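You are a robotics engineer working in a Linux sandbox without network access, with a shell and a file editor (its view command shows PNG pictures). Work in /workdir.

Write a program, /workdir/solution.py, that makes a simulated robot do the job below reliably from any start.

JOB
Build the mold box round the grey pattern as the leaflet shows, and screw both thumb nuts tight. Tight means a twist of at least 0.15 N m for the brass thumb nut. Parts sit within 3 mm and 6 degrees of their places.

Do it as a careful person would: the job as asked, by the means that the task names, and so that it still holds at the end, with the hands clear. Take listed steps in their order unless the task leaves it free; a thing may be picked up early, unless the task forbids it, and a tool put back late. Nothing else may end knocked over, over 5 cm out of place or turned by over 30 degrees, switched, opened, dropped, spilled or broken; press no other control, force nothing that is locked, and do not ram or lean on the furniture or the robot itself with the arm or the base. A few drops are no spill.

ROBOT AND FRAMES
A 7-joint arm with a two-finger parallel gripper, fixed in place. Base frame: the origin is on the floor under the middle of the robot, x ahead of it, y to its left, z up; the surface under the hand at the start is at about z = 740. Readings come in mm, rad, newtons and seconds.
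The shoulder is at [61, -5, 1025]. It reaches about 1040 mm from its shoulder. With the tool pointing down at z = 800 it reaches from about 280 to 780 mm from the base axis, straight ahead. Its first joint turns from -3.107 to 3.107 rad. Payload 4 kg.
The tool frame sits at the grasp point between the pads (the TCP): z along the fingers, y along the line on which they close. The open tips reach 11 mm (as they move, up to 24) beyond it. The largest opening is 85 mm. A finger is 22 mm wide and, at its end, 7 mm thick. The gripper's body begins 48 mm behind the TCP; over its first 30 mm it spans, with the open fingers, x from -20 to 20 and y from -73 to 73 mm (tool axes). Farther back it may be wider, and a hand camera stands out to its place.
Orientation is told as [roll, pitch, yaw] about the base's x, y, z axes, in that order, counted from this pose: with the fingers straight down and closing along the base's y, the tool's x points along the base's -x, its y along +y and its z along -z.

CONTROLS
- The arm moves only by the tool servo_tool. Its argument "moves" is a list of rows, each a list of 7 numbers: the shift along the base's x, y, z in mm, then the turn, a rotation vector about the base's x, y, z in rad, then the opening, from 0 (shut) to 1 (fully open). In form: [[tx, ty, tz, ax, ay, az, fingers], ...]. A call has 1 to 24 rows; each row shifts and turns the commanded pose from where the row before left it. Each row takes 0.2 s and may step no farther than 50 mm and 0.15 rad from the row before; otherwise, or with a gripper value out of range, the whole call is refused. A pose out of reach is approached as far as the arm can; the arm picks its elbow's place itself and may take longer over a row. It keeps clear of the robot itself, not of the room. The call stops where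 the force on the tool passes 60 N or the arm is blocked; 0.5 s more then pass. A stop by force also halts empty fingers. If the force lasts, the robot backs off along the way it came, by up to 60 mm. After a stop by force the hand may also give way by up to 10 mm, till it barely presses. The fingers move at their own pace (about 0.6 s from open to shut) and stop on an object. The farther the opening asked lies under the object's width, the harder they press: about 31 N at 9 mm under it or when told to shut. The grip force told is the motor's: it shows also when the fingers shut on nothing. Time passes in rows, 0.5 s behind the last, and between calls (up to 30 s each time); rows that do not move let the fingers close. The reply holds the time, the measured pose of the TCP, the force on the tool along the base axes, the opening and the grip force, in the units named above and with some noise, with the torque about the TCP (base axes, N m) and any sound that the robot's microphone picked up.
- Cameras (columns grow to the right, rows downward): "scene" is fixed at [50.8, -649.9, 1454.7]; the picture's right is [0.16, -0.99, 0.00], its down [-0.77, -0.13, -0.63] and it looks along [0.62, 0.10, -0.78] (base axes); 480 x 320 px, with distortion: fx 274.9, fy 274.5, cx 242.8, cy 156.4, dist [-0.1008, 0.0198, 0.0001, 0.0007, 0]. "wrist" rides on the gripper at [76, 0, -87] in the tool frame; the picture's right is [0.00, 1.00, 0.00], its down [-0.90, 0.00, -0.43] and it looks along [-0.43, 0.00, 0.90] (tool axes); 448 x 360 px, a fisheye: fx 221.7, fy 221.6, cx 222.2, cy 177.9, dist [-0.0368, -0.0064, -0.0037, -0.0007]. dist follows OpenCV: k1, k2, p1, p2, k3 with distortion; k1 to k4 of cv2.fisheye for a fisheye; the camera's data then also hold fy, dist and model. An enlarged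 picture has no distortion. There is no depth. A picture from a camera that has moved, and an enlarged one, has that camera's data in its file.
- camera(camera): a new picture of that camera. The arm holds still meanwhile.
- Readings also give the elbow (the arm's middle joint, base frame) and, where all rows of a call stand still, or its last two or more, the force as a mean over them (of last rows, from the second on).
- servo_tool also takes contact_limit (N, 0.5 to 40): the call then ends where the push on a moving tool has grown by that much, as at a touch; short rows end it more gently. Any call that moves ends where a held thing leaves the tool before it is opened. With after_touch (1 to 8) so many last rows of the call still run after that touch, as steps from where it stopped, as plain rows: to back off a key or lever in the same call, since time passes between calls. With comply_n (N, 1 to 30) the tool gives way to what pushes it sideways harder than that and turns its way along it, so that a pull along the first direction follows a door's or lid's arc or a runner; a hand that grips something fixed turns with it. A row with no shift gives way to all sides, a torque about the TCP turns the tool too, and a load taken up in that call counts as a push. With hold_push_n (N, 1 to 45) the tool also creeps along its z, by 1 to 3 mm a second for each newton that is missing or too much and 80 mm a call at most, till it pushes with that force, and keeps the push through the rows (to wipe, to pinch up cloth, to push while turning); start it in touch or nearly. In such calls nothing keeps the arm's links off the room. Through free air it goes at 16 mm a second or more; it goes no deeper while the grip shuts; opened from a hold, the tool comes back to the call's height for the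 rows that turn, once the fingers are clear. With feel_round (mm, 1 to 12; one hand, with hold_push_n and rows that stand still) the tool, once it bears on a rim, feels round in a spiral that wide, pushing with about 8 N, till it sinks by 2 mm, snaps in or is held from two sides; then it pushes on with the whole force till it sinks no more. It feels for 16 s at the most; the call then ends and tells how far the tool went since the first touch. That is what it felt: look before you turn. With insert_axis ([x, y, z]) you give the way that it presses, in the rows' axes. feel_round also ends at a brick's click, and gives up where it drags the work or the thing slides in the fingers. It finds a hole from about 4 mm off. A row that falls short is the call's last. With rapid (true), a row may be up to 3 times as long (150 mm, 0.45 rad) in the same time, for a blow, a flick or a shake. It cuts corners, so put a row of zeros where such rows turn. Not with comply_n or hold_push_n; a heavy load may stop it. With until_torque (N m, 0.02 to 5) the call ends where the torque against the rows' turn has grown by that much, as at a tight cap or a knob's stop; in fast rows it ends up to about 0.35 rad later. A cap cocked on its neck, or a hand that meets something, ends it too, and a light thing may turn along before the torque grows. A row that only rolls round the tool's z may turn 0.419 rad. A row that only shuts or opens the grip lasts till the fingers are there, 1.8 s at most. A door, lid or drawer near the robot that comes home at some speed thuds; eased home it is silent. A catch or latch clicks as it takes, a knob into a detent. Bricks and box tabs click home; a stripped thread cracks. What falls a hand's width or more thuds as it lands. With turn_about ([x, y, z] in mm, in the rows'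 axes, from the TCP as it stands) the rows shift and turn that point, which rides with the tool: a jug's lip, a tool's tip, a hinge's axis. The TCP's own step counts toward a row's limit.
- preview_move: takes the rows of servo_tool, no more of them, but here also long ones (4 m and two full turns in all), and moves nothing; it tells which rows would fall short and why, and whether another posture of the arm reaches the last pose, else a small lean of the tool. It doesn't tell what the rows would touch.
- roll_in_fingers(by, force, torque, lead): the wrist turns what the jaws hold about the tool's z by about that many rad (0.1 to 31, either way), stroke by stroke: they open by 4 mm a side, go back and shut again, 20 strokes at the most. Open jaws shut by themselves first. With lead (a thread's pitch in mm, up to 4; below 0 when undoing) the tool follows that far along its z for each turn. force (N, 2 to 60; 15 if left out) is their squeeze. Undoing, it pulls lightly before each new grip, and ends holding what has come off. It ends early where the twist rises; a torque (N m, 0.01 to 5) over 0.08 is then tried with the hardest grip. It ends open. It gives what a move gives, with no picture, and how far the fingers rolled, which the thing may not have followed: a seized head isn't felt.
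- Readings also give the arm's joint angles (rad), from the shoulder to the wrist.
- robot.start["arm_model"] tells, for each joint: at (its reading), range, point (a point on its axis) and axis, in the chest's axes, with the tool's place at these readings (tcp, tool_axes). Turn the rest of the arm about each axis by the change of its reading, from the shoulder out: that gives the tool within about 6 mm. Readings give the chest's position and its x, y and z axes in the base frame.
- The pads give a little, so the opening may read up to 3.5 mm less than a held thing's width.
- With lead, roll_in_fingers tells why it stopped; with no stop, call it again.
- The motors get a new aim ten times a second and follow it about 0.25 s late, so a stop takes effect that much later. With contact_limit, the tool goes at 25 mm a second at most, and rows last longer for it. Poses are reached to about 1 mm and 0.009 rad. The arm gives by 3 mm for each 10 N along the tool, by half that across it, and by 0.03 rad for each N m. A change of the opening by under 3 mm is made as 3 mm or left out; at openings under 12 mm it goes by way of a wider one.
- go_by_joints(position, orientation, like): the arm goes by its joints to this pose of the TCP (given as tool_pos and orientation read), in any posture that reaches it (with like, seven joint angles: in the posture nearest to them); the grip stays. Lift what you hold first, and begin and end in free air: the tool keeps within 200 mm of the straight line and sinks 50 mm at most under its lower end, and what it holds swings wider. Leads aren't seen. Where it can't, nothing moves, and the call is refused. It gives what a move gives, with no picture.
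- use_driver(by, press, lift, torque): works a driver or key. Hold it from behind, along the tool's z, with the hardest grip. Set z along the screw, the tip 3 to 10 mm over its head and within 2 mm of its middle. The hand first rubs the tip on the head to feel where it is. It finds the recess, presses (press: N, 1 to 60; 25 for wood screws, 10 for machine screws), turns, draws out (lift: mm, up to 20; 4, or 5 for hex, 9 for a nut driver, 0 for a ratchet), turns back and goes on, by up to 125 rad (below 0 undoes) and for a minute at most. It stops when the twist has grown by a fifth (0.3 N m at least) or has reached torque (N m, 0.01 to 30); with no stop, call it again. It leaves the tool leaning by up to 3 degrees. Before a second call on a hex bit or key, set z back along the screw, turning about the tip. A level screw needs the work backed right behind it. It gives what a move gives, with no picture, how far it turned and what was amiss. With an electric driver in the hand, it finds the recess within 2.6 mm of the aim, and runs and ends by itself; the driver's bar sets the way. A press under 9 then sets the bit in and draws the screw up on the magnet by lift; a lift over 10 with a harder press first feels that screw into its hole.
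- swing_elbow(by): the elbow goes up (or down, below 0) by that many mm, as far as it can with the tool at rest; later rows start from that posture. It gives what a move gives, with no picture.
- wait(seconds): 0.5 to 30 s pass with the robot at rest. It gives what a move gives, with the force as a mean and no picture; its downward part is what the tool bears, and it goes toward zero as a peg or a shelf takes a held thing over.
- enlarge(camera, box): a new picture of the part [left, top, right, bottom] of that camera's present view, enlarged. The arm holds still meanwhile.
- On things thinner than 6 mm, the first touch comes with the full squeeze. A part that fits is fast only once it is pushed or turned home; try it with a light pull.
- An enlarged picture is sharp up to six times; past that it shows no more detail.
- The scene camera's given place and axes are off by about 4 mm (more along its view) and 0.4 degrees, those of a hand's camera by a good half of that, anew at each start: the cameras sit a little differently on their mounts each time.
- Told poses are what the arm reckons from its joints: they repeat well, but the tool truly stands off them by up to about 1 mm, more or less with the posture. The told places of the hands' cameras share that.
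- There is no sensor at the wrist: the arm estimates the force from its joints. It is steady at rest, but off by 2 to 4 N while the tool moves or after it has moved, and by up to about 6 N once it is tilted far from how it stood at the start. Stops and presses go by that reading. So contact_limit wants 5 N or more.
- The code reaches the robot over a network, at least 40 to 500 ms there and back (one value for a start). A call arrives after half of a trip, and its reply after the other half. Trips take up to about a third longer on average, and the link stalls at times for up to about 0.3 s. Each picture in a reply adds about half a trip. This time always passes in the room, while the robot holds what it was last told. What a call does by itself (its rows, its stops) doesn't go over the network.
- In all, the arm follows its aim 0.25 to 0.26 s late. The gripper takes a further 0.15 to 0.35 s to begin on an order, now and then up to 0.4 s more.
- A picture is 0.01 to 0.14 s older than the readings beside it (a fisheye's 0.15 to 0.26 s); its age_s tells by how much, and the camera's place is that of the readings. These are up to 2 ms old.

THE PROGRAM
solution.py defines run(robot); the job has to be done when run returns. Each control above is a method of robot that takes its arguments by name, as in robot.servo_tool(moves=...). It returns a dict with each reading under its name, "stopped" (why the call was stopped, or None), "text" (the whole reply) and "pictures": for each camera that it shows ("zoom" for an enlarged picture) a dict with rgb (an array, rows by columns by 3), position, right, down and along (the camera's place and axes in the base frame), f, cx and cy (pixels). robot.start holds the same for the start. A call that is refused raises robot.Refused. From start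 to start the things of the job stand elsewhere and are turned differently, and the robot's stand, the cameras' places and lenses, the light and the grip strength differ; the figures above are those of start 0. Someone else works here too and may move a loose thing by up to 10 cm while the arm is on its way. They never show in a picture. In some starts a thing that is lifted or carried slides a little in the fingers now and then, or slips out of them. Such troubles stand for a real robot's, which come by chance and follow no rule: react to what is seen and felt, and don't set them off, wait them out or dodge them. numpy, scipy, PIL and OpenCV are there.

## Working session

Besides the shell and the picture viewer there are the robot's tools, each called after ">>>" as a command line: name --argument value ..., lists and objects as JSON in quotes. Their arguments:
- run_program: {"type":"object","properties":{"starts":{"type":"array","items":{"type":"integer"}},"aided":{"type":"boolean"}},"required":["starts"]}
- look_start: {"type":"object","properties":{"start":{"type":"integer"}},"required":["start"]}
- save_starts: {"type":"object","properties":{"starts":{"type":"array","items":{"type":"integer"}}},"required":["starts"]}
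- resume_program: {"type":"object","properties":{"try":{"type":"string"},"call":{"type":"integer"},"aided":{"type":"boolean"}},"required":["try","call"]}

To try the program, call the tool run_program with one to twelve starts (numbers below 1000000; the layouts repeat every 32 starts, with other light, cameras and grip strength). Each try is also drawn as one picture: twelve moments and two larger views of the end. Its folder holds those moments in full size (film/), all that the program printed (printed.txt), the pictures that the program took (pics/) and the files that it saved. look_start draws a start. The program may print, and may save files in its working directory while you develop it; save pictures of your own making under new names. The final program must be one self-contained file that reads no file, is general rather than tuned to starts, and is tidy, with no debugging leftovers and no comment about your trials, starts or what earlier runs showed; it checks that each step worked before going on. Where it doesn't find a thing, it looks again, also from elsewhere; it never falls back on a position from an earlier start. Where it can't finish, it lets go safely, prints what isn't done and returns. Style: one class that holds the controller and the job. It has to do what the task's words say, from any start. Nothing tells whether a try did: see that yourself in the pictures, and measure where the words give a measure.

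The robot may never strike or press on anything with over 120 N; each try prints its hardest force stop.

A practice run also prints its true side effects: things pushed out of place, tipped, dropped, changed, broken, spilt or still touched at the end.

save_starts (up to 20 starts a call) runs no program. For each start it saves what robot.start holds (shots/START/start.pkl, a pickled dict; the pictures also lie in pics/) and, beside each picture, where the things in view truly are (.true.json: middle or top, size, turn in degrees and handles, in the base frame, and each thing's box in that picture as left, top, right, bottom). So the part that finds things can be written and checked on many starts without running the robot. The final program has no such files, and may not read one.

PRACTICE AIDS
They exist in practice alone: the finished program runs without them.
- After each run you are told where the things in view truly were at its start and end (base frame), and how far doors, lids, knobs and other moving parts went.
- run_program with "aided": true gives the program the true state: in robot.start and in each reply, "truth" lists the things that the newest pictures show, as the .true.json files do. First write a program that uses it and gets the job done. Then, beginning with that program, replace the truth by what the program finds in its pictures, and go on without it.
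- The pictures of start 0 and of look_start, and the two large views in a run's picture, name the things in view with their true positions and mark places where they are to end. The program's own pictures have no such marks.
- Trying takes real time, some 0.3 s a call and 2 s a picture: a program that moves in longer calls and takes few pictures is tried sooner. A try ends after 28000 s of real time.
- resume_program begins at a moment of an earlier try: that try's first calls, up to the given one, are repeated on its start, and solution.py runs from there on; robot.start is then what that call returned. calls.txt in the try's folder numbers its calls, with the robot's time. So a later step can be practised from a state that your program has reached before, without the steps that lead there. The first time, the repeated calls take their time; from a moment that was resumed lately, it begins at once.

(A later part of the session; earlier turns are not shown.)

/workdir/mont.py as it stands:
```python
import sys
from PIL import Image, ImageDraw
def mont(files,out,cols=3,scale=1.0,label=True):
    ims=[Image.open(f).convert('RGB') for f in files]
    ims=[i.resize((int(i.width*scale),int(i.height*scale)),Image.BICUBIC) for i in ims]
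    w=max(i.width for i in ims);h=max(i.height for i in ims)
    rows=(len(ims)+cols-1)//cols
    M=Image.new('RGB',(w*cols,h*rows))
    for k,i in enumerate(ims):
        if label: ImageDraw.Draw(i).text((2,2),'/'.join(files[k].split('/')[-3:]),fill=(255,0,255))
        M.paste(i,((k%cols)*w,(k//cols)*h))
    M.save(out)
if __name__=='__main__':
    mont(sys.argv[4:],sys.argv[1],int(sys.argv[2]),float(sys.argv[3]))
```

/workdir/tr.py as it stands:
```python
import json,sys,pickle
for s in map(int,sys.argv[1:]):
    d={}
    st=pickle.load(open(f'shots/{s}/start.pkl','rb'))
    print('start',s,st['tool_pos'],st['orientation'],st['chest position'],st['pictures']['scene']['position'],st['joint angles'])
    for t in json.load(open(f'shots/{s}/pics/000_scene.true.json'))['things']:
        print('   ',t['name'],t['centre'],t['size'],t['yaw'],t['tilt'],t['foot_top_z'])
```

View /tmp/m.png

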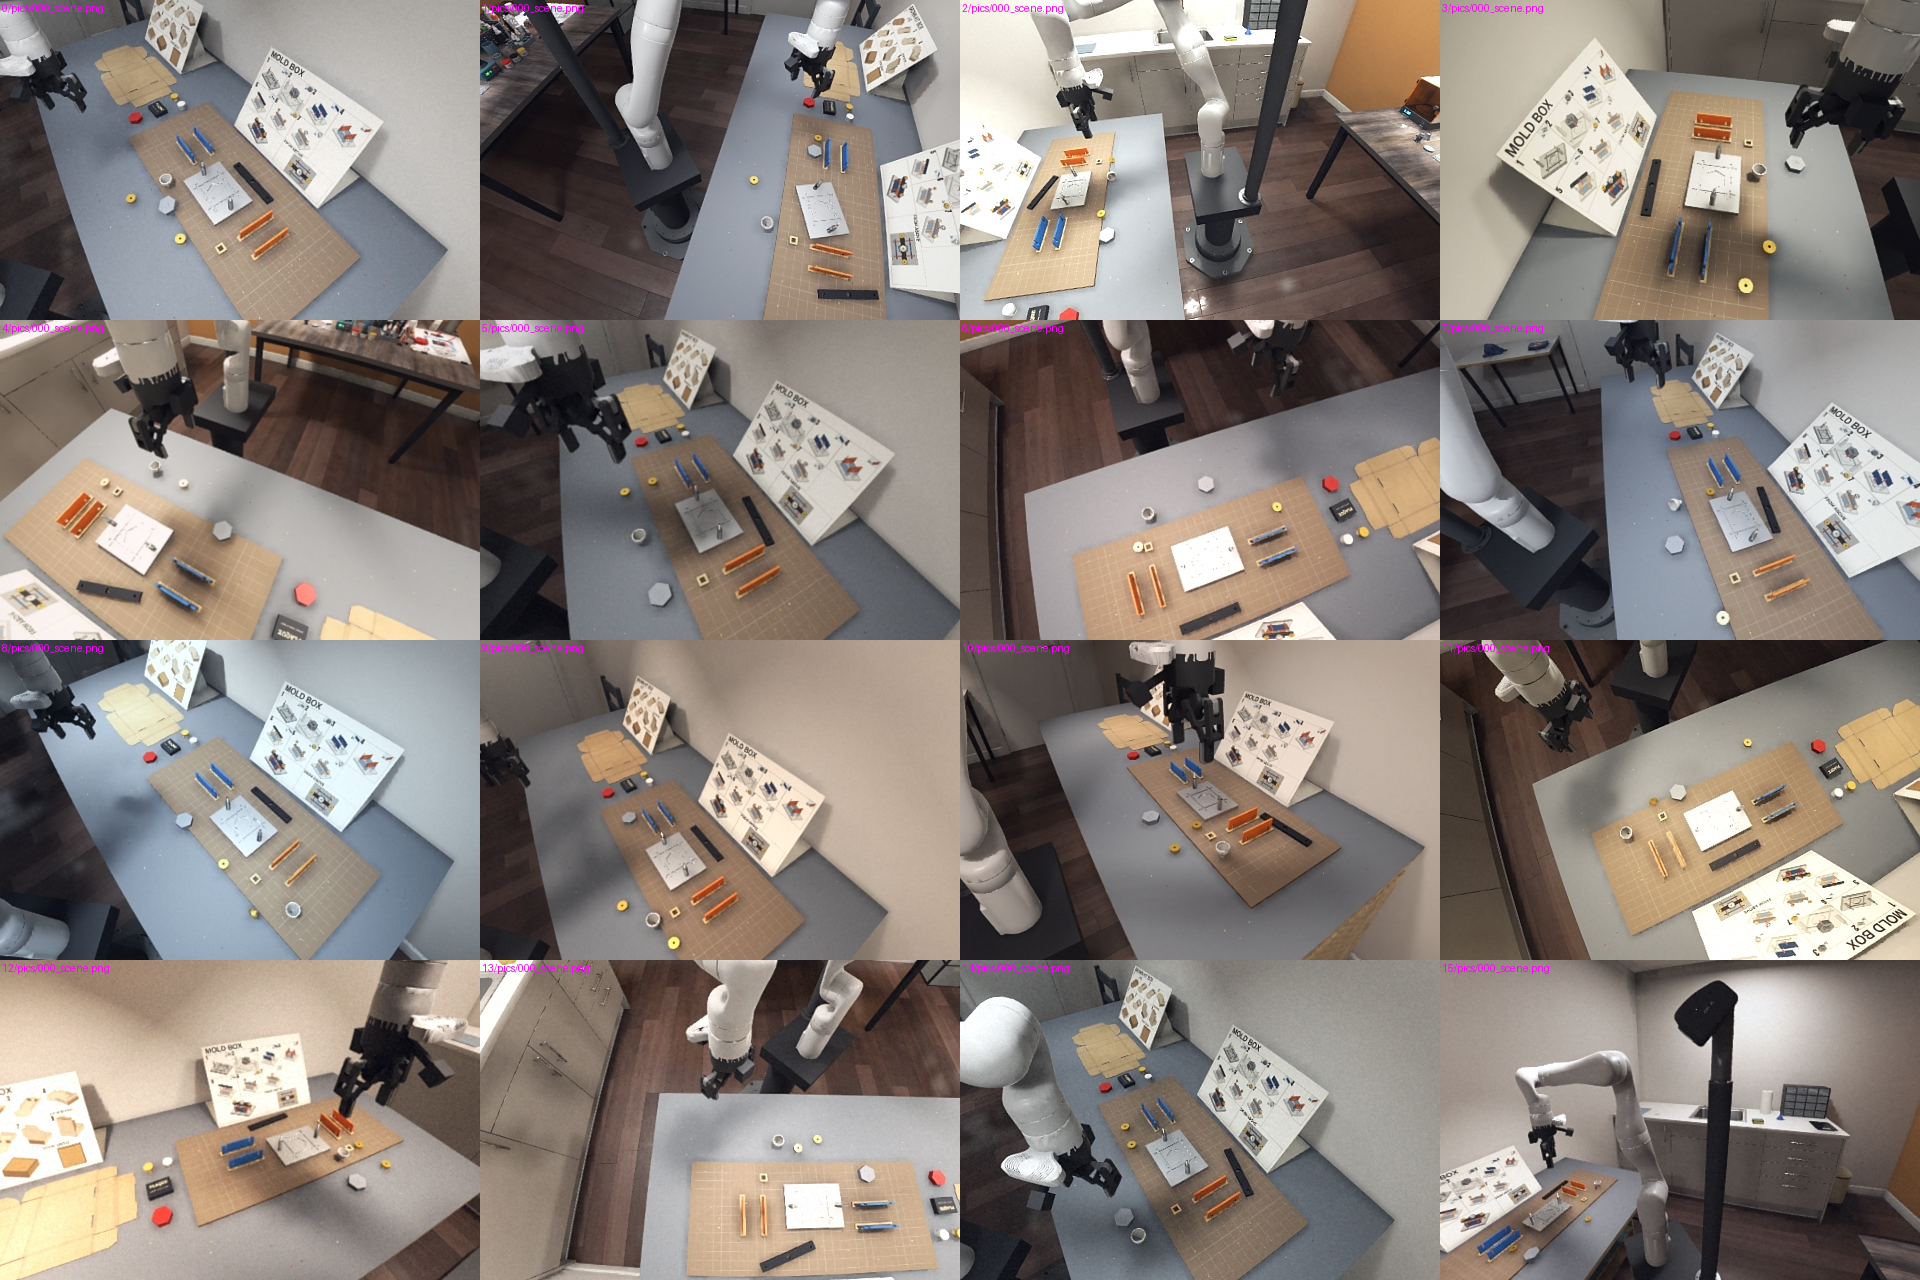

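```bash
cd /workdir; python3 tr.py 8 9 10 11 12 13 14 15 | grep -v -e wall -e tub -e packet -e 'red hex'; python3 mont.py /tmp/m.png 4 1.0 $(for i in $(seq 0 15); do echo shots/$i/pics/000_wrist.png; done); python3 - <<'E'
import pickle
for s in range(16):
    st=pickle.load(open(f'shots/{s}/start.pkl','rb'))
    p=st['pictures']
    print(s,[ (k,p[k]['rgb'].shape,p[k]['f'],p[k].get('model'),p[k].get('dist'),p[k]['cx'],p[k]['cy']) for k in p], (p['wrist']['position']-st['tool_pos']).round(1), p['wrist']['along'])
print(st.keys(),p['wrist'].keys())
E
```

```text
start 8 [543.2, -1.4, 1002.9] [0.001, 0.0, 0.0] [0.0, -0.0, 1024.7] [  50.7 -499.9 1454.7] [-0.529, 0.613, -0.923, 1.395, 0.487, 1.372, 2.742]
    grooved mold base [430.0, -472.0, 789.0] [176.0, 128.0, 80.0] -135.0 0 [749.0, 829.0]
    grey hexagon pattern [431.0, -288.0, 757.0] [56.0, 48.0, 17.0] 57.0 0 [749.0, 766.0]
    black clamp bar [515.0, -557.0, 754.0] [170.0, 24.0, 10.0] -135.0 0 [749.0, 759.0]
    white pouring cone [184.0, -614.0, 767.0] [36.0, 34.0, 36.0] 2.0 0 [749.0, 785.0]
    brass thumb nut [299.0, -426.0, 756.0] [28.0, 28.0, 14.0] 94.0 0 [749.0, 763.0]
    brass thumb nut [175.0, -518.0, 754.0] [28.0, 28.0, 14.0] -138.0 90 [736.0, 771.0]
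0 [('scene', (320, 480, 3), 274.9, 'radial', array([-1.008e-01,  1.980e-02,  1.000e-04,  7.000e-04,  0.000e+00]), 242.8, 156.4), ('wrist', (360, 448, 3), 221.7, 'fisheye', array([-0.0368, -0.0064, -0.0037, -0.0007]), 222.2, 177.9)] [-75.3   0.3  87.7] [ 4.294e-01 -1.000e-04 -9.031e-01]
1 [('scene', (320, 480, 3), 225.2, 'radial', array([-1.008e-01,  1.980e-02,  1.000e-04,  7.000e-04,  0.000e+00]), 242.8, 156.4), ('wrist', (360, 448, 3), 221.7, 'fisheye', array([-0.0368, -0.0064, -0.0037, -0.0007]), 222.2, 177.9)] [-76.3   0.3  87.4] [ 0.4312 -0.0016 -0.9023]
2 [('scene', (320, 480, 3), 223.2, 'radial', array([-1.008e-01,  1.980e-02,  1.000e-04,  7.000e-04,  0.000e+00]), 242.8, 156.4), ('wrist', (360, 448, 3), 221.7, 'fisheye', array([-0.0368, -0.0064, -0.0037, -0.0007]), 222.2, 177.9)] [-75.9   0.7  88. ] [ 4.297e-01 -8.000e-04 -9.030e-01]
3 [('scene', (320, 480, 3), 252.3, 'radial', array([-1.008e-01,  1.980e-02,  1.000e-04,  7.000e-04,  0.000e+00]), 242.8, 156.4), ('wrist', (360, 448, 3), 221.7, 'fisheye', array([-0.0368, -0.0064, -0.0037, -0.0007]), 222.2, 177.9)] [-75.8   0.3  87.7] [ 0.4295 -0.0013 -0.9031]
4 [('scene', (320, 480, 3), 204.8, 'radial', array([-1.008e-01,  1.980e-02,  1.000e-04,  7.000e-04,  0.000e+00]), 242.8, 156.4), ('wrist', (360, 448, 3), 221.7, 'fisheye', array([-0.0368, -0.0064, -0.0037, -0.0007]), 222.2, 177.9)] [-75.8   0.3  87.7] [ 4.306e-01 -6.000e-04 -9.025e-01]
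5 [('scene', (320, 480, 3), 231.6, 'radial', array([-1.008e-01,  1.980e-02,  1.000e-04,  7.000e-04,  0.000e+00]), 242.8, 156.4), ('wrist', (360, 448, 3), 221.7, 'fisheye', array([-0.0368, -0.0064, -0.0037, -0.0007]), 222.2, 177.9)] [-76.   -0.2  87.8] [ 4.298e-01  6.000e-04 -9.029e-01]
6 [('scene', (320, 480, 3), 230.9, 'radial', array([-1.008e-01,  1.980e-02,  1.000e-04,  7.000e-04,  0.000e+00]), 242.8, 156.4), ('wrist', (360, 448, 3), 221.7, 'fisheye', array([-0.0368, -0.0064, -0.0037, -0.0007]), 222.2, 177.9)] [-76.1  -0.3  87.8] [ 0.4293  0.002  -0.9032]
7 [('scene', (320, 480, 3), 201.0, 'radial', array([-1.008e-01,  1.980e-02,  1.000e-04,  7.000e-04,  0.000e+00]), 242.8, 156.4), ('wrist', (360, 448, 3), 221.7, 'fisheye', array([-0.0368, -0.0064, -0.0037, -0.0007]), 222.2, 177.9)] [-76.3   0.2  87.6] [ 0.4306 -0.0014 -0.9026]
8 [('scene', (320, 480, 3), 256.2, 'radial', array([-1.008e-01,  1.980e-02,  1.000e-04,  7.000e-04,  0.000e+00]), 242.8, 156.4), ('wrist', (360, 448, 3), 221.7, 'fisheye', array([-0.0368, -0.0064, -0.0037, -0.0007]), 222.2, 177.9)] [-75.4  -0.3  87.6] [ 4.293e-01  1.000e-04 -9.032e-01]
9 [('scene', (320, 480, 3), 250.9, 'radial', array([-1.008e-01,  1.980e-02,  1.000e-04,  7.000e-04,  0.000e+00]), 242.8, 156.4), ('wrist', (360, 448, 3), 221.7, 'fisheye', array([-0.0368, -0.0064, -0.0037, -0.0007]), 222.2, 177.9)] [-76.3  -0.1  87.8] [ 0.4312 -0.001  -0.9023]
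10 [('scene', (320, 480, 3), 280.1, 'radial', array([-1.008e-01,  1.980e-02,  1.000e-04,  7.000e-04,  0.000e+00]), 242.8, 156.4), ('wrist', (360, 448, 3), 221.7, 'fisheye', array([-0.0368, -0.0064, -0.0037, -0.0007]), 222.2, 177.9)] [-75.9  -0.3  87.8] [ 0.4282  0.0016 -0.9037]
11 [('scene', (320, 480, 3), 224.2, 'radial', array([-1.008e-01,  1.980e-02,  1.000e-04,  7.000e-04,  0.000e+00]), 242.8, 156.4), ('wrist', (360, 448, 3), 221.7, 'fisheye', array([-0.0368, -0.0064, -0.0037, -0.0007]), 222.2, 177.9)] [-75.4  -0.3  87.3] [ 4.302e-01  7.000e-04 -9.028e-01]
12 [('scene', (320, 480, 3), 224.9, 'radial', array([-1.008e-01,  1.980e-02,  1.000e-04,  7.000e-04,  0.000e+00]), 242.8, 156.4), ('wrist', (360, 448, 3), 221.7, 'fisheye', array([-0.0368, -0.0064, -0.0037, -0.0007]), 222.2, 177.9)] [-76.    0.6  87.3] [ 0.4303 -0.0012 -0.9027]
13 [('scene', (320, 480, 3), 214.5, 'radial', array([-1.008e-01,  1.980e-02,  1.000e-04,  7.000e-04,  0.000e+00]), 242.8, 156.4), ('wrist', (360, 448, 3), 221.7, 'fisheye', array([-0.0368, -0.0064, -0.0037, -0.0007]), 222.2, 177.9)] [-76.    0.   87.6] [ 4.304e-01  7.000e-04 -9.026e-01]
14 [('scene', (320, 480, 3), 264.4, 'radial', array([-1.008e-01,  1.980e-02,  1.000e-04,  7.000e-04,  0.000e+00]), 242.8, 156.4), ('wrist', (360, 448, 3), 221.7, 'fisheye', array([-0.0368, -0.0064, -0.0037, -0.0007]), 222.2, 177.9)] [-76.2   0.   87.5] [ 4.294e-01  6.000e-04 -9.031e-01]
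15 [('scene', (320, 480, 3), 192.5, 'radial', array([-1.008e-01,  1.980e-02,  1.000e-04,  7.000e-04,  0.000e+00]), 242.8, 156.4), ('wrist', (360, 448, 3), 221.7, 'fisheye', array([-0.0368, -0.0064, -0.0037, -0.0007]), 222.2, 177.9)] [-75.2   0.1  87.6] [ 0.4306  0.0011 -0.9025]
dict_keys(['stopped', 'text', 't', 'tool_pos', 'orientation', 'force', 'ft_torque', 'grip_width', 'grip_force', 'joint angles', 'elbow', 'chest position', 'chest axes', 'pictures', 'arm_model']) dict_keys(['position', 'right', 'down', 'along', 'f', 'cx', 'cy', 'fy', 'dist', 'model', 'age_s', 'rgb'])Traceback (most recent call last):
  File "/workdir/tr.py", line 7, in <module>
    print('   ',t['name'],t['centre'],t['size'],t['yaw'],t['tilt'],t['foot_top_z'])
                                      ~^^^^^^^^
KeyError: 'size'
```

View /tmp/m.png

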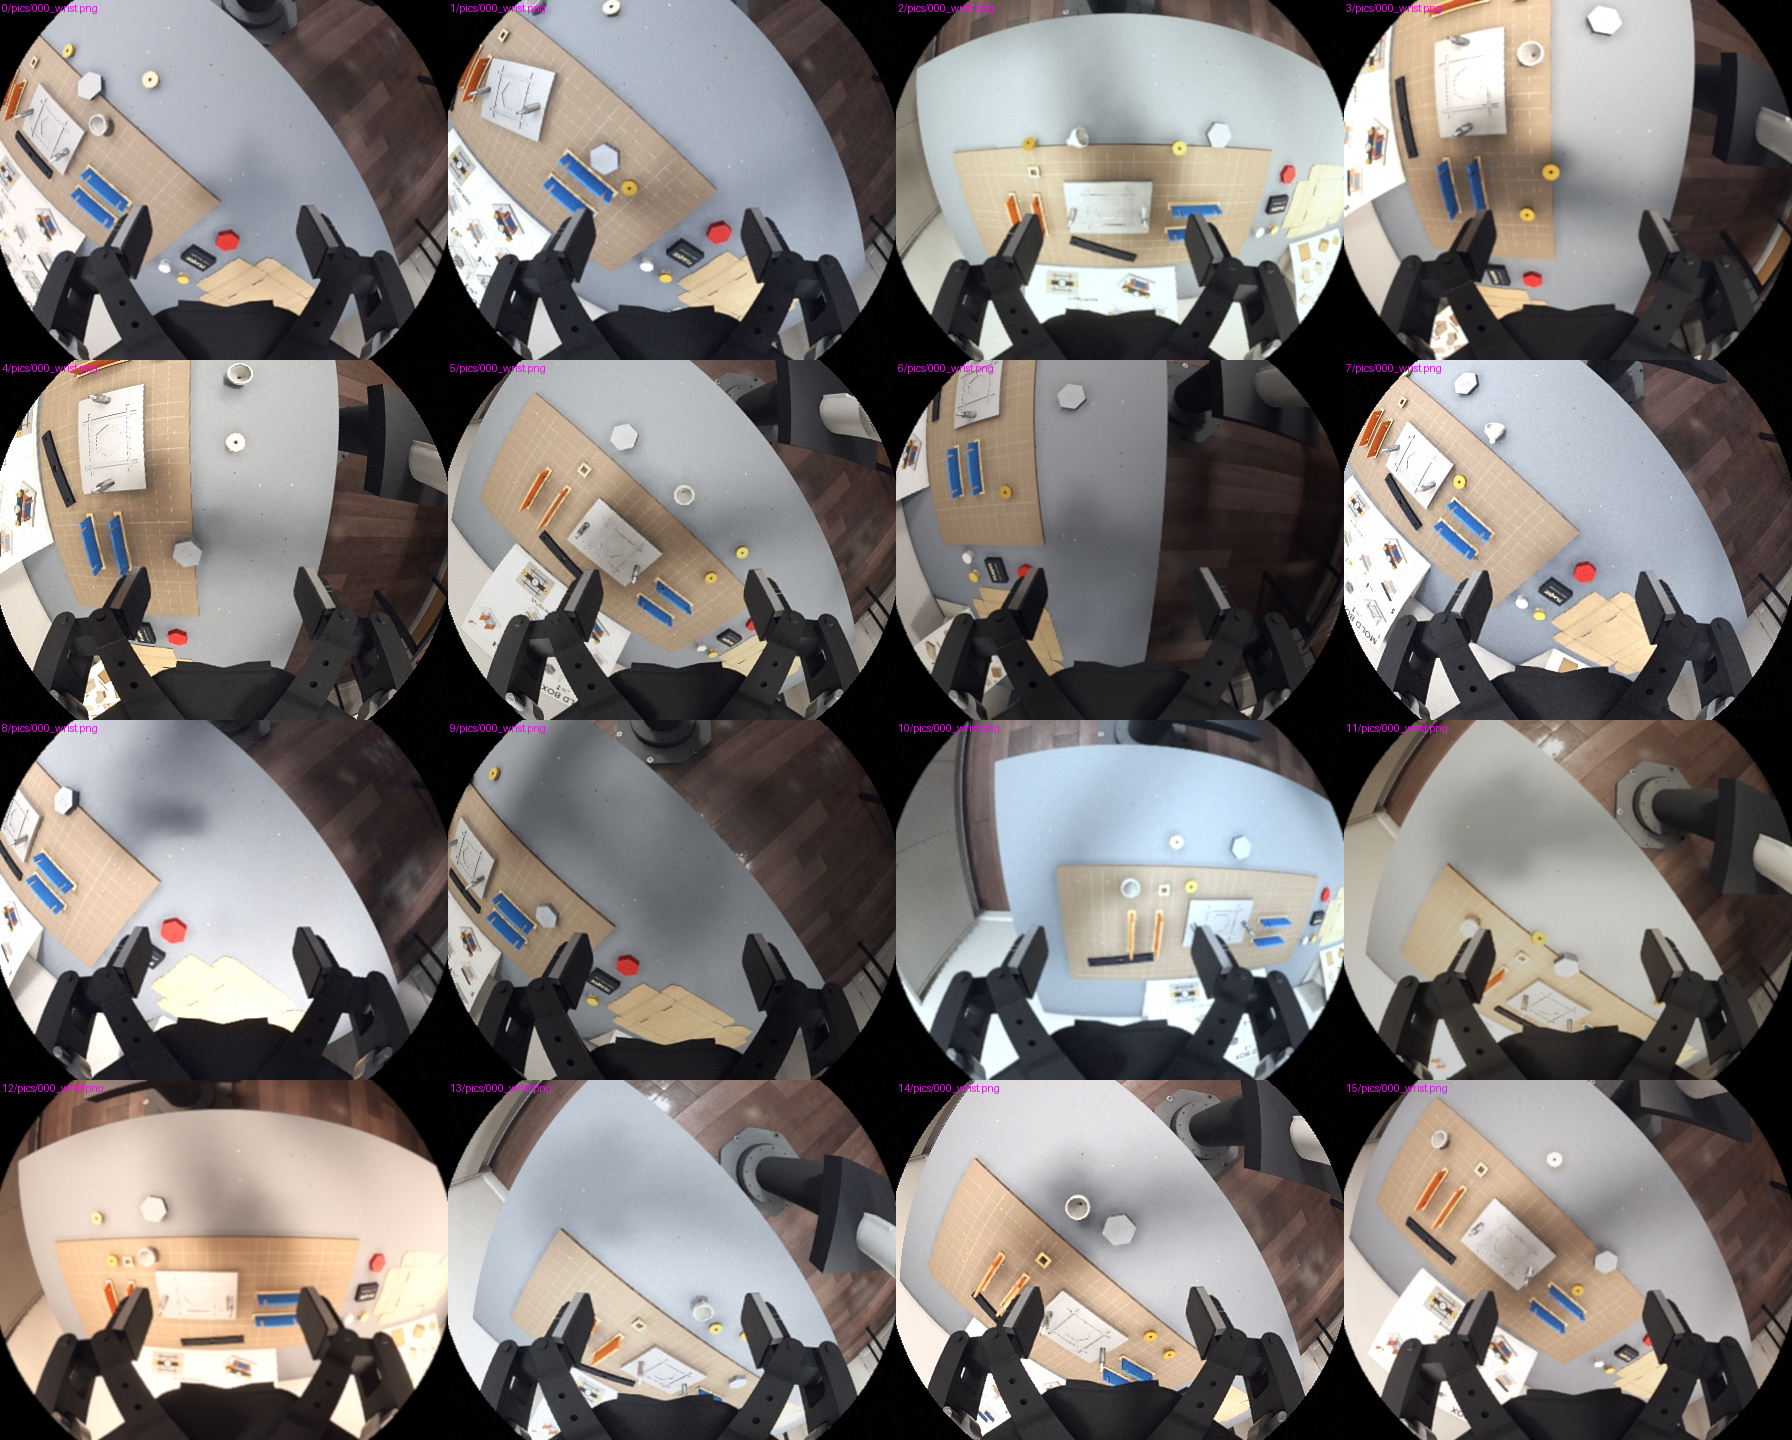

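```bash
cd /workdir; cat > tr.py <<'E'
import json,sys,pickle,numpy as np
for s in map(int,sys.argv[1:]):
    st=pickle.load(open(f'shots/{s}/start.pkl','rb'))
    T=json.load(open(f'shots/{s}/pics/000_scene.true.json'))['things']
    b=[t for t in T if t['name']=='blue mold wall']
    b=min(b,key=lambda t:np.hypot(*t['centre'][:2]))
    a=np.radians(b['yaw']+90); R=np.array([[np.cos(a),np.sin(a)],[-np.sin(a),np.cos(a)]])
    o=np.array(b['centre'][:2])-R.T@np.array([0,190.])
    print('start',s,'dir',b['yaw']+90,'origin in table axes',(R@o).round(),'cam',st['pictures']['scene']['position'])
    for t in T:
        if 'size' not in t: print('  ??',t); continue
        if any(k in t['name'] for k in ('tub','packet','red','board')): continue
        l=(R@(np.array(t['centre'][:2])-o)).round()
        if 'wall' in t['name'] and tuple(l) in [(0,190),(65,190),(25,-155),(25,-217)]: continue
        if 'wall' in t['name'] and min(np.abs(l-np.array(q)).max() for q in [(0,190),(65,190),(25,-155),(25,-217)])<=2: continue
        print('   %-22s'%t['name'],l,t['centre'][2],'r=%d'%np.hypot(*t['centre'][:2]),'yaw',(t['yaw']-b['yaw']+180)%360-180,'tilt',t['tilt'])
E
python3 tr.py $(seq 0 15)
```

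```text
start 0 dir -45.0 origin in table axes [688. -29.] cam [  50.8 -649.9 1454.7]
   grooved mold base      [-0. -1.] 789.0 r=688 yaw 0.0 tilt 0
   grey hexagon pattern   [-139.   42.] 757.0 r=548 yaw -101.0 tilt 19
   black clamp bar        [106. -32.] 754.0 r=796 yaw 0.0 tilt 0
   white pouring cone     [-107.  110.] 767.0 r=586 yaw 23.0 tilt 0
   brass thumb nut        [-219.  131.] 747.0 r=479 yaw 37.0 tilt 0
   brass thumb nut        [-158.  -64.] 747.0 r=538 yaw -167.0 tilt 0
start 1 dir -45.0 origin in table axes [639.  20.] cam [  50.3 -499.4 1455.1]
   grooved mold base      [ -9. -30.] 789.0 r=629 yaw -159.0 tilt 0
   grey hexagon pattern   [-45. 194.] 757.0 r=631 yaw -170.0 tilt 0
   black clamp bar        [  84. -262.] 754.0 r=762 yaw -79.0 tilt 0
   white pouring cone     [-175. -122.] 758.0 r=474 yaw 14.0 tilt 0
   brass thumb nut        [-241.   21.] 747.0 r=399 yaw -122.0 tilt 0
   brass thumb nut        [-33. 259.] 756.0 r=666 yaw 170.0 tilt 0
start 2 dir 0.0 origin in table axes [638.  20.] cam [ 219.8  649.1 1454.9]
   grooved mold base      [0. 0.] 789.0 r=638 yaw 0.0 tilt 0
   grey hexagon pattern   [-161.  221.] 748.0 r=534 yaw -121.0 tilt 0
   black clamp bar        [127. -15.] 754.0 r=765 yaw -22.0 tilt 0
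   white pouring cone     [-148.  -59.] 752.0 r=491 yaw 134.0 tilt 66
   brass thumb nut        [-134.  136.] 756.0 r=527 yaw 169.0 tilt 0
   brass thumb nut        [-141. -154.] 752.0 r=514 yaw 150.0 tilt 54
start 3 dir -90.0 origin in table axes [638.  20.] cam [ 399.2 -650.1 1294.8]
   grooved mold base      [0. 0.] 789.0 r=638 yaw 0.0 tilt 0
   grey hexagon pattern   [-218.  -99.] 748.0 r=427 yaw 142.0 tilt 0
   black clamp bar        [158.  41.] 754.0 r=798 yaw 5.0 tilt 0
   white pouring cone     [-109.  -36.] 767.0 r=529 yaw -130.0 tilt 0
   brass thumb nut        [-86. 245.] 756.0 r=612 yaw -106.0 tilt 0
   brass thumb nut        [-134.  157.] 756.0 r=534 yaw -174.0 tilt 0
start 4 dir -90.0 origin in table axes [638.  70.] cam [ 399.7 -649.4 1294.7]
   grooved mold base      [0. 0.] 789.0 r=641 yaw 0.0 tilt 0
   grey hexagon pattern   [-125.  207.] 757.0 r=583 yaw -77.0 tilt 0
   black clamp bar        [138.  29.] 754.0 r=782 yaw 20.0 tilt 0
   white pouring cone     [-211.  -92.] 758.0 r=427 yaw 60.0 tilt 0
   brass thumb nut        [-207.   19.] 747.0 r=440 yaw -139.0 tilt 0
   brass thumb nut        [ -90. -212.] 756.0 r=566 yaw 58.0 tilt 0
start 5 dir -45.0 origin in table axes [638. -80.] cam [  50.8 -649.7 1294.9]
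   grooved mold base      [ 1. -0.] 789.0 r=643 yaw 0.0 tilt 0
   grey hexagon pattern   [-185. -133.] 748.0 r=500 yaw -5.0 tilt 0
   black clamp bar        [124. -65.] 754.0 r=775 yaw 171.0 tilt 0
   white pouring cone     [-185.   25.] 758.0 r=455 yaw -65.0 tilt 0
   brass thumb nut        [-96. 213.] 756.0 r=557 yaw -57.0 tilt 0
   brass thumb nut        [-187.  218.] 747.0 r=471 yaw 160.0 tilt 0
start 6 dir -90.0 origin in table axes [638.  70.] cam [  50.1 -649.6 1454.5]
   grooved mold base      [0. 0.] 789.0 r=641 yaw 0.0 tilt 0
   grey hexagon pattern   [-212.   74.] 748.0 r=449 yaw 135.0 tilt 0
   black clamp bar        [153. -45.] 754.0 r=791 yaw -179.0 tilt 0
   white pouring cone     [-177. -123.] 758.0 r=464 yaw -119.0 tilt 0
   brass thumb nut        [-67. 252.] 756.0 r=655 yaw -90.0 tilt 0
   brass thumb nut        [ -94. -178.] 756.0 r=554 yaw 13.0 tilt 0
start 7 dir -45.0 origin in table axes [638. -80.] cam [  50.7 -499.7 1294.8]
   grooved mold base      [ 1. -0.] 789.0 r=643 yaw 0.0 tilt 0
   grey hexagon pattern   [-206.  -19.] 748.0 r=443 yaw -154.0 tilt 0
   black clamp bar        [110.  10.] 754.0 r=750 yaw 167.0 tilt 0
   white pouring cone     [-163.  114.] 752.0 r=476 yaw 79.0 tilt 65
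   brass thumb nut        [-45. 121.] 756.0 r=593 yaw 169.0 tilt 0
   brass thumb nut        [-146. -222.] 749.0 r=577 yaw -170.0 tilt 14
start 8 dir -45.0 origin in table axes [638. -30.] cam [  50.7 -499.9 1454.7]
   grooved mold base      [-0.  0.] 789.0 r=638 yaw 0.0 tilt 0
   grey hexagon pattern   [-129.  131.] 757.0 r=518 yaw -168.0 tilt 0
   black clamp bar        [120.   0.] 754.0 r=758 yaw 0.0 tilt 0
   white pouring cone     [ -74. -274.] 767.0 r=640 yaw 137.0 tilt 0
   brass thumb nut        [-125.  -60.] 756.0 r=520 yaw -131.0 tilt 0
   brass thumb nut        [-148. -212.] 754.0 r=546 yaw -3.0 tilt 90
  ?? {'name': 'brown kit box left front ear', 'centre': [800.0, 14.0, 741.0], 'handles': [[791.0, -9.0, 741.0]], 'moves': 'turns', 'axis': [-0.71, 0.71, 0.0], 'pivot': [820.0, 35.0, 741.0], 'now': -0.0, 'shut_open': [90.0, 0.0], 'box': [124, 95, 140, 106]}
  ?? {'name': 'brown kit box inner wall', 'centre': [839.0, -106.0, 741.0], 'handles': [[827.0, -118.0, 741.0]], 'moves': 'turns', 'axis': [-0.71, 0.71, 0.0], 'pivot': [857.0, -88.0, 741.0], 'now': -0.0, 'shut_open': [90.0, 0.0], 'box': [142, 83, 181, 107]}
  ?? {'name': 'brown kit box wall top', 'centre': [859.0, -85.0, 741.0], 'moves': 'turns', 'axis': [-0.71, 0.71, 0.0], 'pivot': [862.0, -83.0, 741.0], 'now': -0.0, 'shut_open': [90.0, 0.0], 'box': [141, 82, 176, 101]}
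  ?? {'name': 'brown kit box front wall', 'centre': [880.0, -65.0, 741.0], 'moves': 'turns', 'axis': [-0.71, 0.71, 0.0], 'pivot': [898.0, -47.0, 741.0], 'now': -0.0, 'shut_open': [90.0, 0.0], 'box': [135, 77, 176, 101]}
start 9 dir -45.0 origin in table axes [639.  20.] cam [  50.9 -649.9 1454.9]
   grooved mold base      [-1. -0.] 789.0 r=638 yaw 0.0 tilt 0
   grey hexagon pattern   [-54. 259.] 757.0 r=647 yaw 168.0 tilt 0
   black clamp bar        [120.  -0.] 754.0 r=758 yaw 0.0 tilt 0
   white pouring cone     [-144. -140.] 758.0 r=508 yaw -79.0 tilt 0
   brass thumb nut        [-200.  -44.] 747.0 r=439 yaw 4.0 tilt 0
   brass thumb nut        [-127. -219.] 756.0 r=548 yaw -5.0 tilt 0
  ?? {'name': 'brown kit box left front ear', 'centre': [836.0, 49.0, 741.0], 'handles': [[827.0, 26.0, 741.0]], 'moves': 'turns', 'axis': [-0.71, 0.71, 0.0], 'pivot': [856.0, 71.0, 741.0], 'now': -0.0, 'shut_open': [90.0, 0.0], 'box': [111, 133, 124, 143]}
start 10 dir 0.0 origin in table axes [638. 120.] cam [ 220.5 -499.1 1295. ]
   grooved mold base      [0. 0.] 789.0 r=649 yaw 0.0 tilt 0
   grey hexagon pattern   [-188.   26.] 748.0 r=473 yaw -99.0 tilt 0
   black clamp bar        [ 113. -241.] 754.0 r=760 yaw 7.0 tilt 0
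   white pouring cone     [ -99. -223.] 767.0 r=548 yaw -41.0 tilt 0
   brass thumb nut        [-189. -130.] 747.0 r=449 yaw 113.0 tilt 0
   brass thumb nut        [-95. -91.] 756.0 r=543 yaw -62.0 tilt 0
start 11 dir -45.0 origin in table axes [688. -29.] cam [ 399.9 -649.7 1454.6]
   grooved mold base      [-0. -1.] 789.0 r=688 yaw 0.0 tilt 0
   grey hexagon pattern   [-134.  -74.] 757.0 r=563 yaw 24.0 tilt 0
   black clamp bar        [120.  -1.] 754.0 r=808 yaw 0.0 tilt 0
   white pouring cone     [ -82. -270.] 767.0 r=675 yaw 148.0 tilt 0
   brass thumb nut        [-195.  225.] 747.0 r=530 yaw -11.0 tilt 0
   brass thumb nut        [-142. -157.] 751.0 r=576 yaw -67.0 tilt 49
start 12 dir 0.0 origin in table axes [638. 120.] cam [ 220.9  499.6 1294.9]
   grooved mold base      [0. 0.] 789.0 r=649 yaw 0.0 tilt 0
   grey hexagon pattern   [-197.  -77.] 748.0 r=443 yaw 46.0 tilt 0
   black clamp bar        [154.  29.] 754.0 r=805 yaw -174.0 tilt 0
   white pouring cone     [-107.  -95.] 767.0 r=531 yaw 38.0 tilt 0
   brass thumb nut        [ -89. -190.] 756.0 r=553 yaw 69.0 tilt 0
   brass thumb nut        [-187. -215.] 747.0 r=460 yaw 88.0 tilt 0
start 13 dir -45.0 origin in table axes [638. -30.] cam [ 219.7 -649.7 1454.6]
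   grooved mold base      [-0.  0.] 789.0 r=638 yaw 0.0 tilt 0
   grey hexagon pattern   [-93. 192.] 757.0 r=568 yaw -27.0 tilt 0
   black clamp bar        [141. -87.] 754.0 r=788 yaw 21.0 tilt 0
   white pouring cone     [-202.  -97.] 758.0 r=453 yaw -53.0 tilt 0
   brass thumb nut        [-213.   44.] 747.0 r=425 yaw 168.0 tilt 0
   brass thumb nut        [-181.  -28.] 747.0 r=460 yaw -125.0 tilt 0
start 14 dir -45.0 origin in table axes [688.  20.] cam [  50.8 -649.9 1454.9]
   grooved mold base      [-0.  0.] 789.0 r=688 yaw 0.0 tilt 0
   grey hexagon pattern   [-215.  -93.] 748.0 r=478 yaw 116.0 tilt 0
   black clamp bar        [ 133. -147.] 754.0 r=830 yaw -14.0 tilt 0
   white pouring cone     [-202. -166.] 758.0 r=507 yaw -177.0 tilt 0
   brass thumb nut        [-88. 203.] 756.0 r=640 yaw 37.0 tilt 0
   brass thumb nut        [-99. 118.] 756.0 r=604 yaw 18.0 tilt 0
start 15 dir -46.0 origin in table axes [620.  53.] cam [ 219.4  498.9 1455.3]
   grooved mold base      [-2. -0.] 789.0 r=620 yaw 0.0 tilt 0
   grey hexagon pattern   [-130.  172.] 757.0 r=539 yaw 15.0 tilt 0
   orange mold wall       [  22. -155.] 771.0 r=649 yaw 90.0 tilt 0
   orange mold wall       [  21. -217.] 771.0 r=661 yaw 90.0 tilt 0
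   black clamp bar        [ 133. -156.] 754.0 r=760 yaw -176.0 tilt 0
   white pouring cone     [ -83. -266.] 767.0 r=577 yaw 0.0 tilt 0
   brass thumb nut        [-200.  -55.] 747.0 r=420 yaw 88.0 tilt 0
   brass thumb nut        [-37. 184.] 756.0 r=629 yaw -114.0 tilt 0
```

```bash
cd /workdir; cat > lib.py <<'E'
import numpy as np, cv2
from scipy.spatial.transform import Rotation as Rot
R0=np.diag([-1.,1,-1])
def rz(a): return Rot.from_euler('z',a).as_matrix()
def rv(v): return Rot.from_rotvec(v).as_matrix()
def project(p,X):
    X=np.atleast_2d(X)-np.array(p['position'])
    c=X@np.array([p['right'],p['down'],p['along']]).T
    fy=p.get('fy',p['f'])
    if p.get('model')=='fisheye':
        r=np.hypot(c[:,0],c[:,1])+1e-9; th=np.arctan2(r,c[:,2]); k=p['dist']
        d=th*(1+k[0]*th**2+k[1]*th**4+k[2]*th**6+k[3]*th**8)
        x,y=c[:,0]/r*d,c[:,1]/r*d
    else:
        x,y=c[:,0]/c[:,2],c[:,1]/c[:,2]
        if p.get('model')=='radial':
            k=p['dist'];r2=x*x+y*y;s=1+k[0]*r2+k[1]*r2**2
            x,y=x*s+2*k[2]*x*y+k[3]*(r2+2*x*x),y*s+k[2]*(r2+2*y*y)+2*k[3]*x*y
    return np.c_[p['f']*x+p['cx'],fy*y+p['cy']]
class Arm:
    def __init__(s,robot):
        s.r=robot; s.take(robot.start); s.g=s.last['grip_width']/85.1; s.g=min(s.g,1)
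        s.truth=robot.start.get('truth')
    def take(s,r):
        if 'tool_pos' in r:
            s.last=r; s.p=np.array(r['tool_pos']); s.R=Rot.from_euler('xyz',r['orientation']).as_matrix()@R0
        return r
    def move(s,p=None,R=None,g=None,step=40,turn=0.14,hold=0,**kw):
        p=s.p if p is None else np.array(p,float); R=s.R if R is None else R
        if g is not None: s.g=g
        d=p-s.p; w=Rot.from_matrix(R@s.R.T).as_rotvec()
        n=max(1,int(np.ceil(max(np.linalg.norm(d)/step,np.linalg.norm(w)/turn))))
        rows=[[*(d/n),*(w/n),s.g]]*n+[[0,0,0,0,0,0,s.g]]*hold
        for i in range(0,len(rows),24):
            r=s.take(s.r.servo_tool(moves=[[float(x) for x in q] for q in rows[i:i+24]],**kw))
            if r['stopped']: print('STOP',r['stopped']); break
        return r
    def zoom(s,X,half,cam='wrist'):
        pic=s.r.camera(camera=cam)['pictures'][cam]
        u=project(pic,X)[0]
        return s.r.enlarge(camera=cam,box=[int(u[0]-half*1.244),int(u[1]-half),int(u[0]+half*1.244),int(u[1]+half)])
E
cat > solution.py <<'E'
import sys,os; sys.path.insert(0,'/workdir')
from lib import *
import time
def run(robot):
    print(os.getcwd(), [m for m in dir(robot) if not m.startswith('_')])
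    a=Arm(robot)
    T={t['name']:t for t in a.truth}
    yaw=np.radians(-45)
    def view(X,dist,yaw,half):
        R=rz(yaw)@R0
        p=np.array(X)-R@np.array([76,0,-87])-R@np.array([-0.43,0,0.903])*dist
        t=time.time()
        r=a.move(p,R); print(time.time()-t, 'want',p.round(1),r['text'],list(r['pictures']))
        r=a.zoom(X,half); print(r['text'],list(r), {k:v for k,v in r['pictures']['zoom'].items() if k!='rgb'},r['pictures']['zoom']['rgb'].shape)
    view([465,-508,761],330,yaw,75)
    view([465,-508,761],230,yaw,80)
    view([397,-379,757],200,yaw,45)
    view([468,-354,767],200,yaw,35)
    view([403,-260,747],180,yaw,30)
E
```

```text
(no output)
```

>>> run_program --starts '[0]' --aided true

```text
start 0: the program ran to its end; ended at 14 s after 15 calls; force stops 0; side effects: none; picture: runs/003_start0/film.png
truly, at the start (base frame, mm): grooved mold base middle [465.0, -508.0, 789.0], turned -135.0 degrees; grey hexagon pattern middle [397.0, -379.0, 757.0], turned 124.0 degrees; blue mold wall middle [600.0, -373.0, 771.0], turned -135.0 degrees; orange mold wall middle [373.0, -635.0, 771.0], turned -45.0 degrees; blue mold wall middle [646.0, -419.0, 771.0], turned -135.0 degrees; orange mold wall middle [330.0, -679.0, 771.0], turned -45.0 degrees; black clamp bar middle [518.0, -605.0, 754.0], turned -135.0 degrees; white pouring cone middle [468.0, -354.0, 767.0], turned -112.0 degrees; brass thumb nut middle [403.0, -260.0, 747.0], turned -98.0 degrees; brass thumb nut middle [309.0, -441.0, 747.0], turned 58.0 degrees; small red hexagon middle [738.0, -129.0, 748.0], turned -135.0 degrees; black packet middle [797.0, -197.0, 749.0], turned -132.0 degrees
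truly, at the end (base frame, mm): grooved mold base middle [465.0, -508.0, 789.0], turned -135.0 degrees; grey hexagon pattern middle [397.0, -379.0, 757.0], turned 124.0 degrees; blue mold wall middle [600.0, -373.0, 771.0], turned -135.0 degrees; orange mold wall middle [373.0, -635.0, 771.0], turned -45.0 degrees; blue mold wall middle [646.0, -419.0, 771.0], turned -135.0 degrees; orange mold wall middle [330.0, -679.0, 771.0], turned -45.0 degrees; black clamp bar middle [518.0, -605.0, 754.0], turned -135.0 degrees; white pouring cone middle [468.0, -354.0, 767.0], turned -112.0 degrees; brass thumb nut middle [403.0, -260.0, 747.0], turned -98.0 degrees; brass thumb nut middle [309.0, -441.0, 747.0], turned 58.0 degrees; brown project board middle [486.0, -529.0, 750.0], turned -135.0 degrees; small red hexagon middle [738.0, -129.0, 748.0], turned -135.0 degrees; black packet middle [797.0, -197.0, 749.0], turned -132.0 degrees; white tub middle [830.0, -284.0, 751.0], turned -135.0 degrees
l_pos: [389.7, -371.5, 851.2]
orientation: [-0.001, -0.007, -0.78]
force: [-0.1, 0.1, 0.3]
ft_torque: [-0.04, -0.16, 0.1]
grip_width: 85.1
grip_force: 0.0
joint angles: [-0.326, 0.78, 0.88, 1.642, -0.677, 1.044, -2.506]
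elbow: [341.0, -103.0, 1320.9]
joints allow a turn about the tool's z of: [0.873, -6.283]
chest position: [0.0, 0.0, 1025.0]
chest axes: [[1.0, 0.0, 0.0], [0.0, 1.0, 0.0], [0.0, 0.0, 1.0]] []
3.84 times; it has an f, cx and cy of its own ['stopped', 'text', '3.84 times; it has an f, cx and cy of its own', 'truth', 'pictures'] {'position': array([ 336.4, -317.6,  938.9]), 'right': array([ 0.7043,  0.7099, -0.0016]), 'down': array([ 0.6409, -0.6349,  0.4315]), 'along': array([ 0.3052, -0.3049, -0.9021]), 'f': 850.5, 'cx': 228.8, 'cy': 227.5, 'age_s': 0.218} (448, 448, 3)
0.5462560653686523 want [ 460.9 -346.9  860.6] t: 10.2
tool_pos: [461.2, -346.4, 860.1]
orientation: [-0.007, 0.002, -0.791]
force: [-1.6, 1.1, 0.4]
ft_torque: [-0.19, -0.36, 0.13]
grip_width: 85.1
grip_force: 0.0
joint angles: [-0.225, 0.836, 0.888, 1.492, -0.677, 1.141, -2.695]
elbow: [365.9, -78.1, 1302.9]
joints allow a turn about the tool's z of: [0.524, -6.283]
chest position: [0.0, 0.0, 1025.0]
chest axes: [[1.0, 0.0, 0.0], [0.0, 1.0, 0.0], [0.0, 0.0, 1.0]] []
5.03 times; it has an f, cx and cy of its own ['stopped', 'text', '5.03 times; it has an f, cx and cy of its own', 'truth', 'pictures'] {'position': array([ 408.1, -292.6,  947.9]), 'right': array([ 0.7117,  0.7025, -0.0035]), 'down': array([ 0.6352, -0.6413,  0.4303]), 'along': array([ 0.3001, -0.3085, -0.9027]), 'f': 1114.1, 'cx': 227.7, 'cy': 228.3, 'age_s': 0.212} (448, 448, 3)
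0.6574587821960449 want [ 402.  -259.   822.5] t: 12.8
tool_pos: [400.9, -259.4, 822.9]
orientation: [0.002, 0.0, -0.787]
force: [1.8, 0.5, -0.8]
ft_torque: [-0.08, 0.17, 0.3]
grip_width: 85.1
grip_force: 0.0
joint angles: [-0.08, 0.721, 0.878, 1.902, -0.726, 0.873, -2.594]
elbow: [340.0, -30.0, 1338.0]
joints allow a turn about the tool's z of: [0.873, -6.283]
chest position: [0.0, 0.0, 1025.0]
chest axes: [[1.0, 0.0, 0.0], [0.0, 1.0, 0.0], [0.0, 0.0, 1.0]] []
5.86 times; it has an f, cx and cy of its own ['stopped', 'text', '5.86 times; it has an f, cx and cy of its own', 'truth', 'pictures'] {'position': array([ 348.4, -206. ,  911.2]), 'right': array([0.7074, 0.7068, 0.0018]), 'down': array([ 0.6387, -0.6403,  0.4266]), 'along': array([ 0.3027, -0.3007, -0.9044]), 'f': 1299.5, 'cx': 228.3, 'cy': 229.5, 'age_s': 0.22} (448, 448, 3)
```

```bash
cd /workdir; head -c 2500 runs/003_start0/printed.txt; ls runs/003_start0/pics;  python3 mont.py /tmp/m.png 3 1.4 runs/003_start0/pics/*zoom.png runs/003_start0/pics/003_wrist.png
```

```text
/workdir/runs/003_start0 ['Refused', 'start']
1.0134117603302002 want [ 418.4 -461.4  972. ] t: 2.5
tool_pos: [419.1, -461.2, 971.3]
orientation: [0.005, 0.002, -0.782]
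force: [0.3, 0.4, 1.3]
ft_torque: [-0.02, 0.02, 0.13]
grip_width: 85.1
grip_force: 0.1
joint angles: [-0.525, 0.824, 0.906, 1.072, -0.621, 1.503, -2.632]
elbow: [326.1, -163.1, 1306.9]
joints allow a turn about the tool's z of: [0.524, -6.283]
chest position: [0.0, 0.0, 1025.0]
chest axes: [[1.0, 0.0, 0.0], [0.0, 1.0, 0.0], [0.0, 0.0, 1.0]] []
2.12 times; it has an f, cx and cy of its own ['stopped', 'text', '2.12 times; it has an f, cx and cy of its own', 'truth', 'pictures'] {'position': array([ 364.6, -407.6, 1059.3]), 'right': array([0.7043, 0.7099, 0.0028]), 'down': array([ 0.6397, -0.6364,  0.431 ]), 'along': array([ 0.3077, -0.3018, -0.9023]), 'f': 470.9, 'cx': 228.5, 'cy': 226.3, 'age_s': 0.219} (448, 448, 3)
0.667794942855835 want [ 448.8 -491.8  881.7] t: 5.1
tool_pos: [448.8, -492.1, 881.5]
orientation: [-0.003, 0.002, -0.791]
force: [1.0, 1.8, 0.5]
ft_torque: [-0.41, 0.31, 0.08]
grip_width: 85.1
grip_force: 0.1
joint angles: [-0.571, 0.993, 0.853, 1.011, -0.693, 1.395, -2.656]
elbow: [355.0, -197.9, 1250.0]
joints allow a turn about the tool's z of: [0.524, -6.283]
chest position: [0.0, 0.0, 1025.0]
chest axes: [[1.0, 0.0, 0.0], [0.0, 1.0, 0.0], [0.0, 0.0, 1.0]] []
1.96 times; it has an f, cx and cy of its own ['stopped', 'text', '1.96 times; it has an f, cx and cy of its own', 'truth', 'pictures'] {'position': array([ 395.7, -437.4,  969.4]), 'right': array([ 0.7105,  0.7037, -0.0034]), 'down': array([ 0.6365, -0.6406,  0.4296]), 'along': array([ 0.3001, -0.3075, -0.903 ]), 'f': 434.5, 'cx': 225.7, 'cy': 226.0, 'age_s': 0.218} (448, 448, 3)
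0.8259003162384033 want [ 389.9 -371.9  850.6] t: 8.0
tool_pos: [389.7, -371.5, 851.2]
orientation: [-0.001, -0.007, -0.78]
force: [-0.1, 0.1, 0.3]
ft_torque: [-0.04, -0.16, 0.1]
grip_width: 85.1
grip_force: 0.0
joint angles: [-0.326, 0.78, 0.88, 1.642, -0.677, 1.044, -2.506]
elbow: [341.0, -103.0, 1320.9]
joints allow a turn about the tool's z of: [0.873, -6.283]
chest position: [0.0, 0.0, 1025.0]
chest axes: [[1.0, 0.0, 0.0], [0.0, 1.0, 0.0], [0.0, 0.0, 1.0]] []
3.84 times; it has an f, cx and cy of its own ['stopped', 'text', '3.84 times; it has an f, cx and cy of its own', 'truth', 'pictures'] {'position': array([ 336.4, -317.6,  938.9]), 'right': array([ 0.7043,  0.7099, -0.0016]), 'down': array([ 0.6409, -0.6349,  0.4315]), 'along': ar000_scene.json
000_scene.png
000_wrist.json
000_wrist.png
002_wrist.json
002_wrist.png
003_zoom.json
003_zoom.png
006_wrist.json
006_wrist.png
007_zoom.json
007_zoom.png
009_wrist.json
009_wrist.png
010_zoom.json
010_zoom.png
013_wrist.json
013_wrist.png
014_zoom.json
014_zoom.png
016_wrist.json
016_wrist.png
017_zoom.json
017_zoom.pngTraceback (most recent call last):
  File "/workdir/mont.py", line 14, in <module>
    mont(sys.argv[4:],sys.argv[1],int(sys.argv[2]),float(sys.argv[3]))
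    ~~~~^^^^^^^^^^^^^^^^^^^^^^^^^^^^^^^^^^^^^^^^^^^^^^^^^^^^^^^^^^^^^^
  File "/workdir/mont.py", line 4, in mont
    ims=[Image.open(f).convert('RGB') for f in files]
         ~~~~~~~~~~^^^
    fp = builtins.open(filename, "rb")
FileNotFoundError: [Errno 2] No such file or directory: 'runs/003_start0/pics/003_wrist.png'
```

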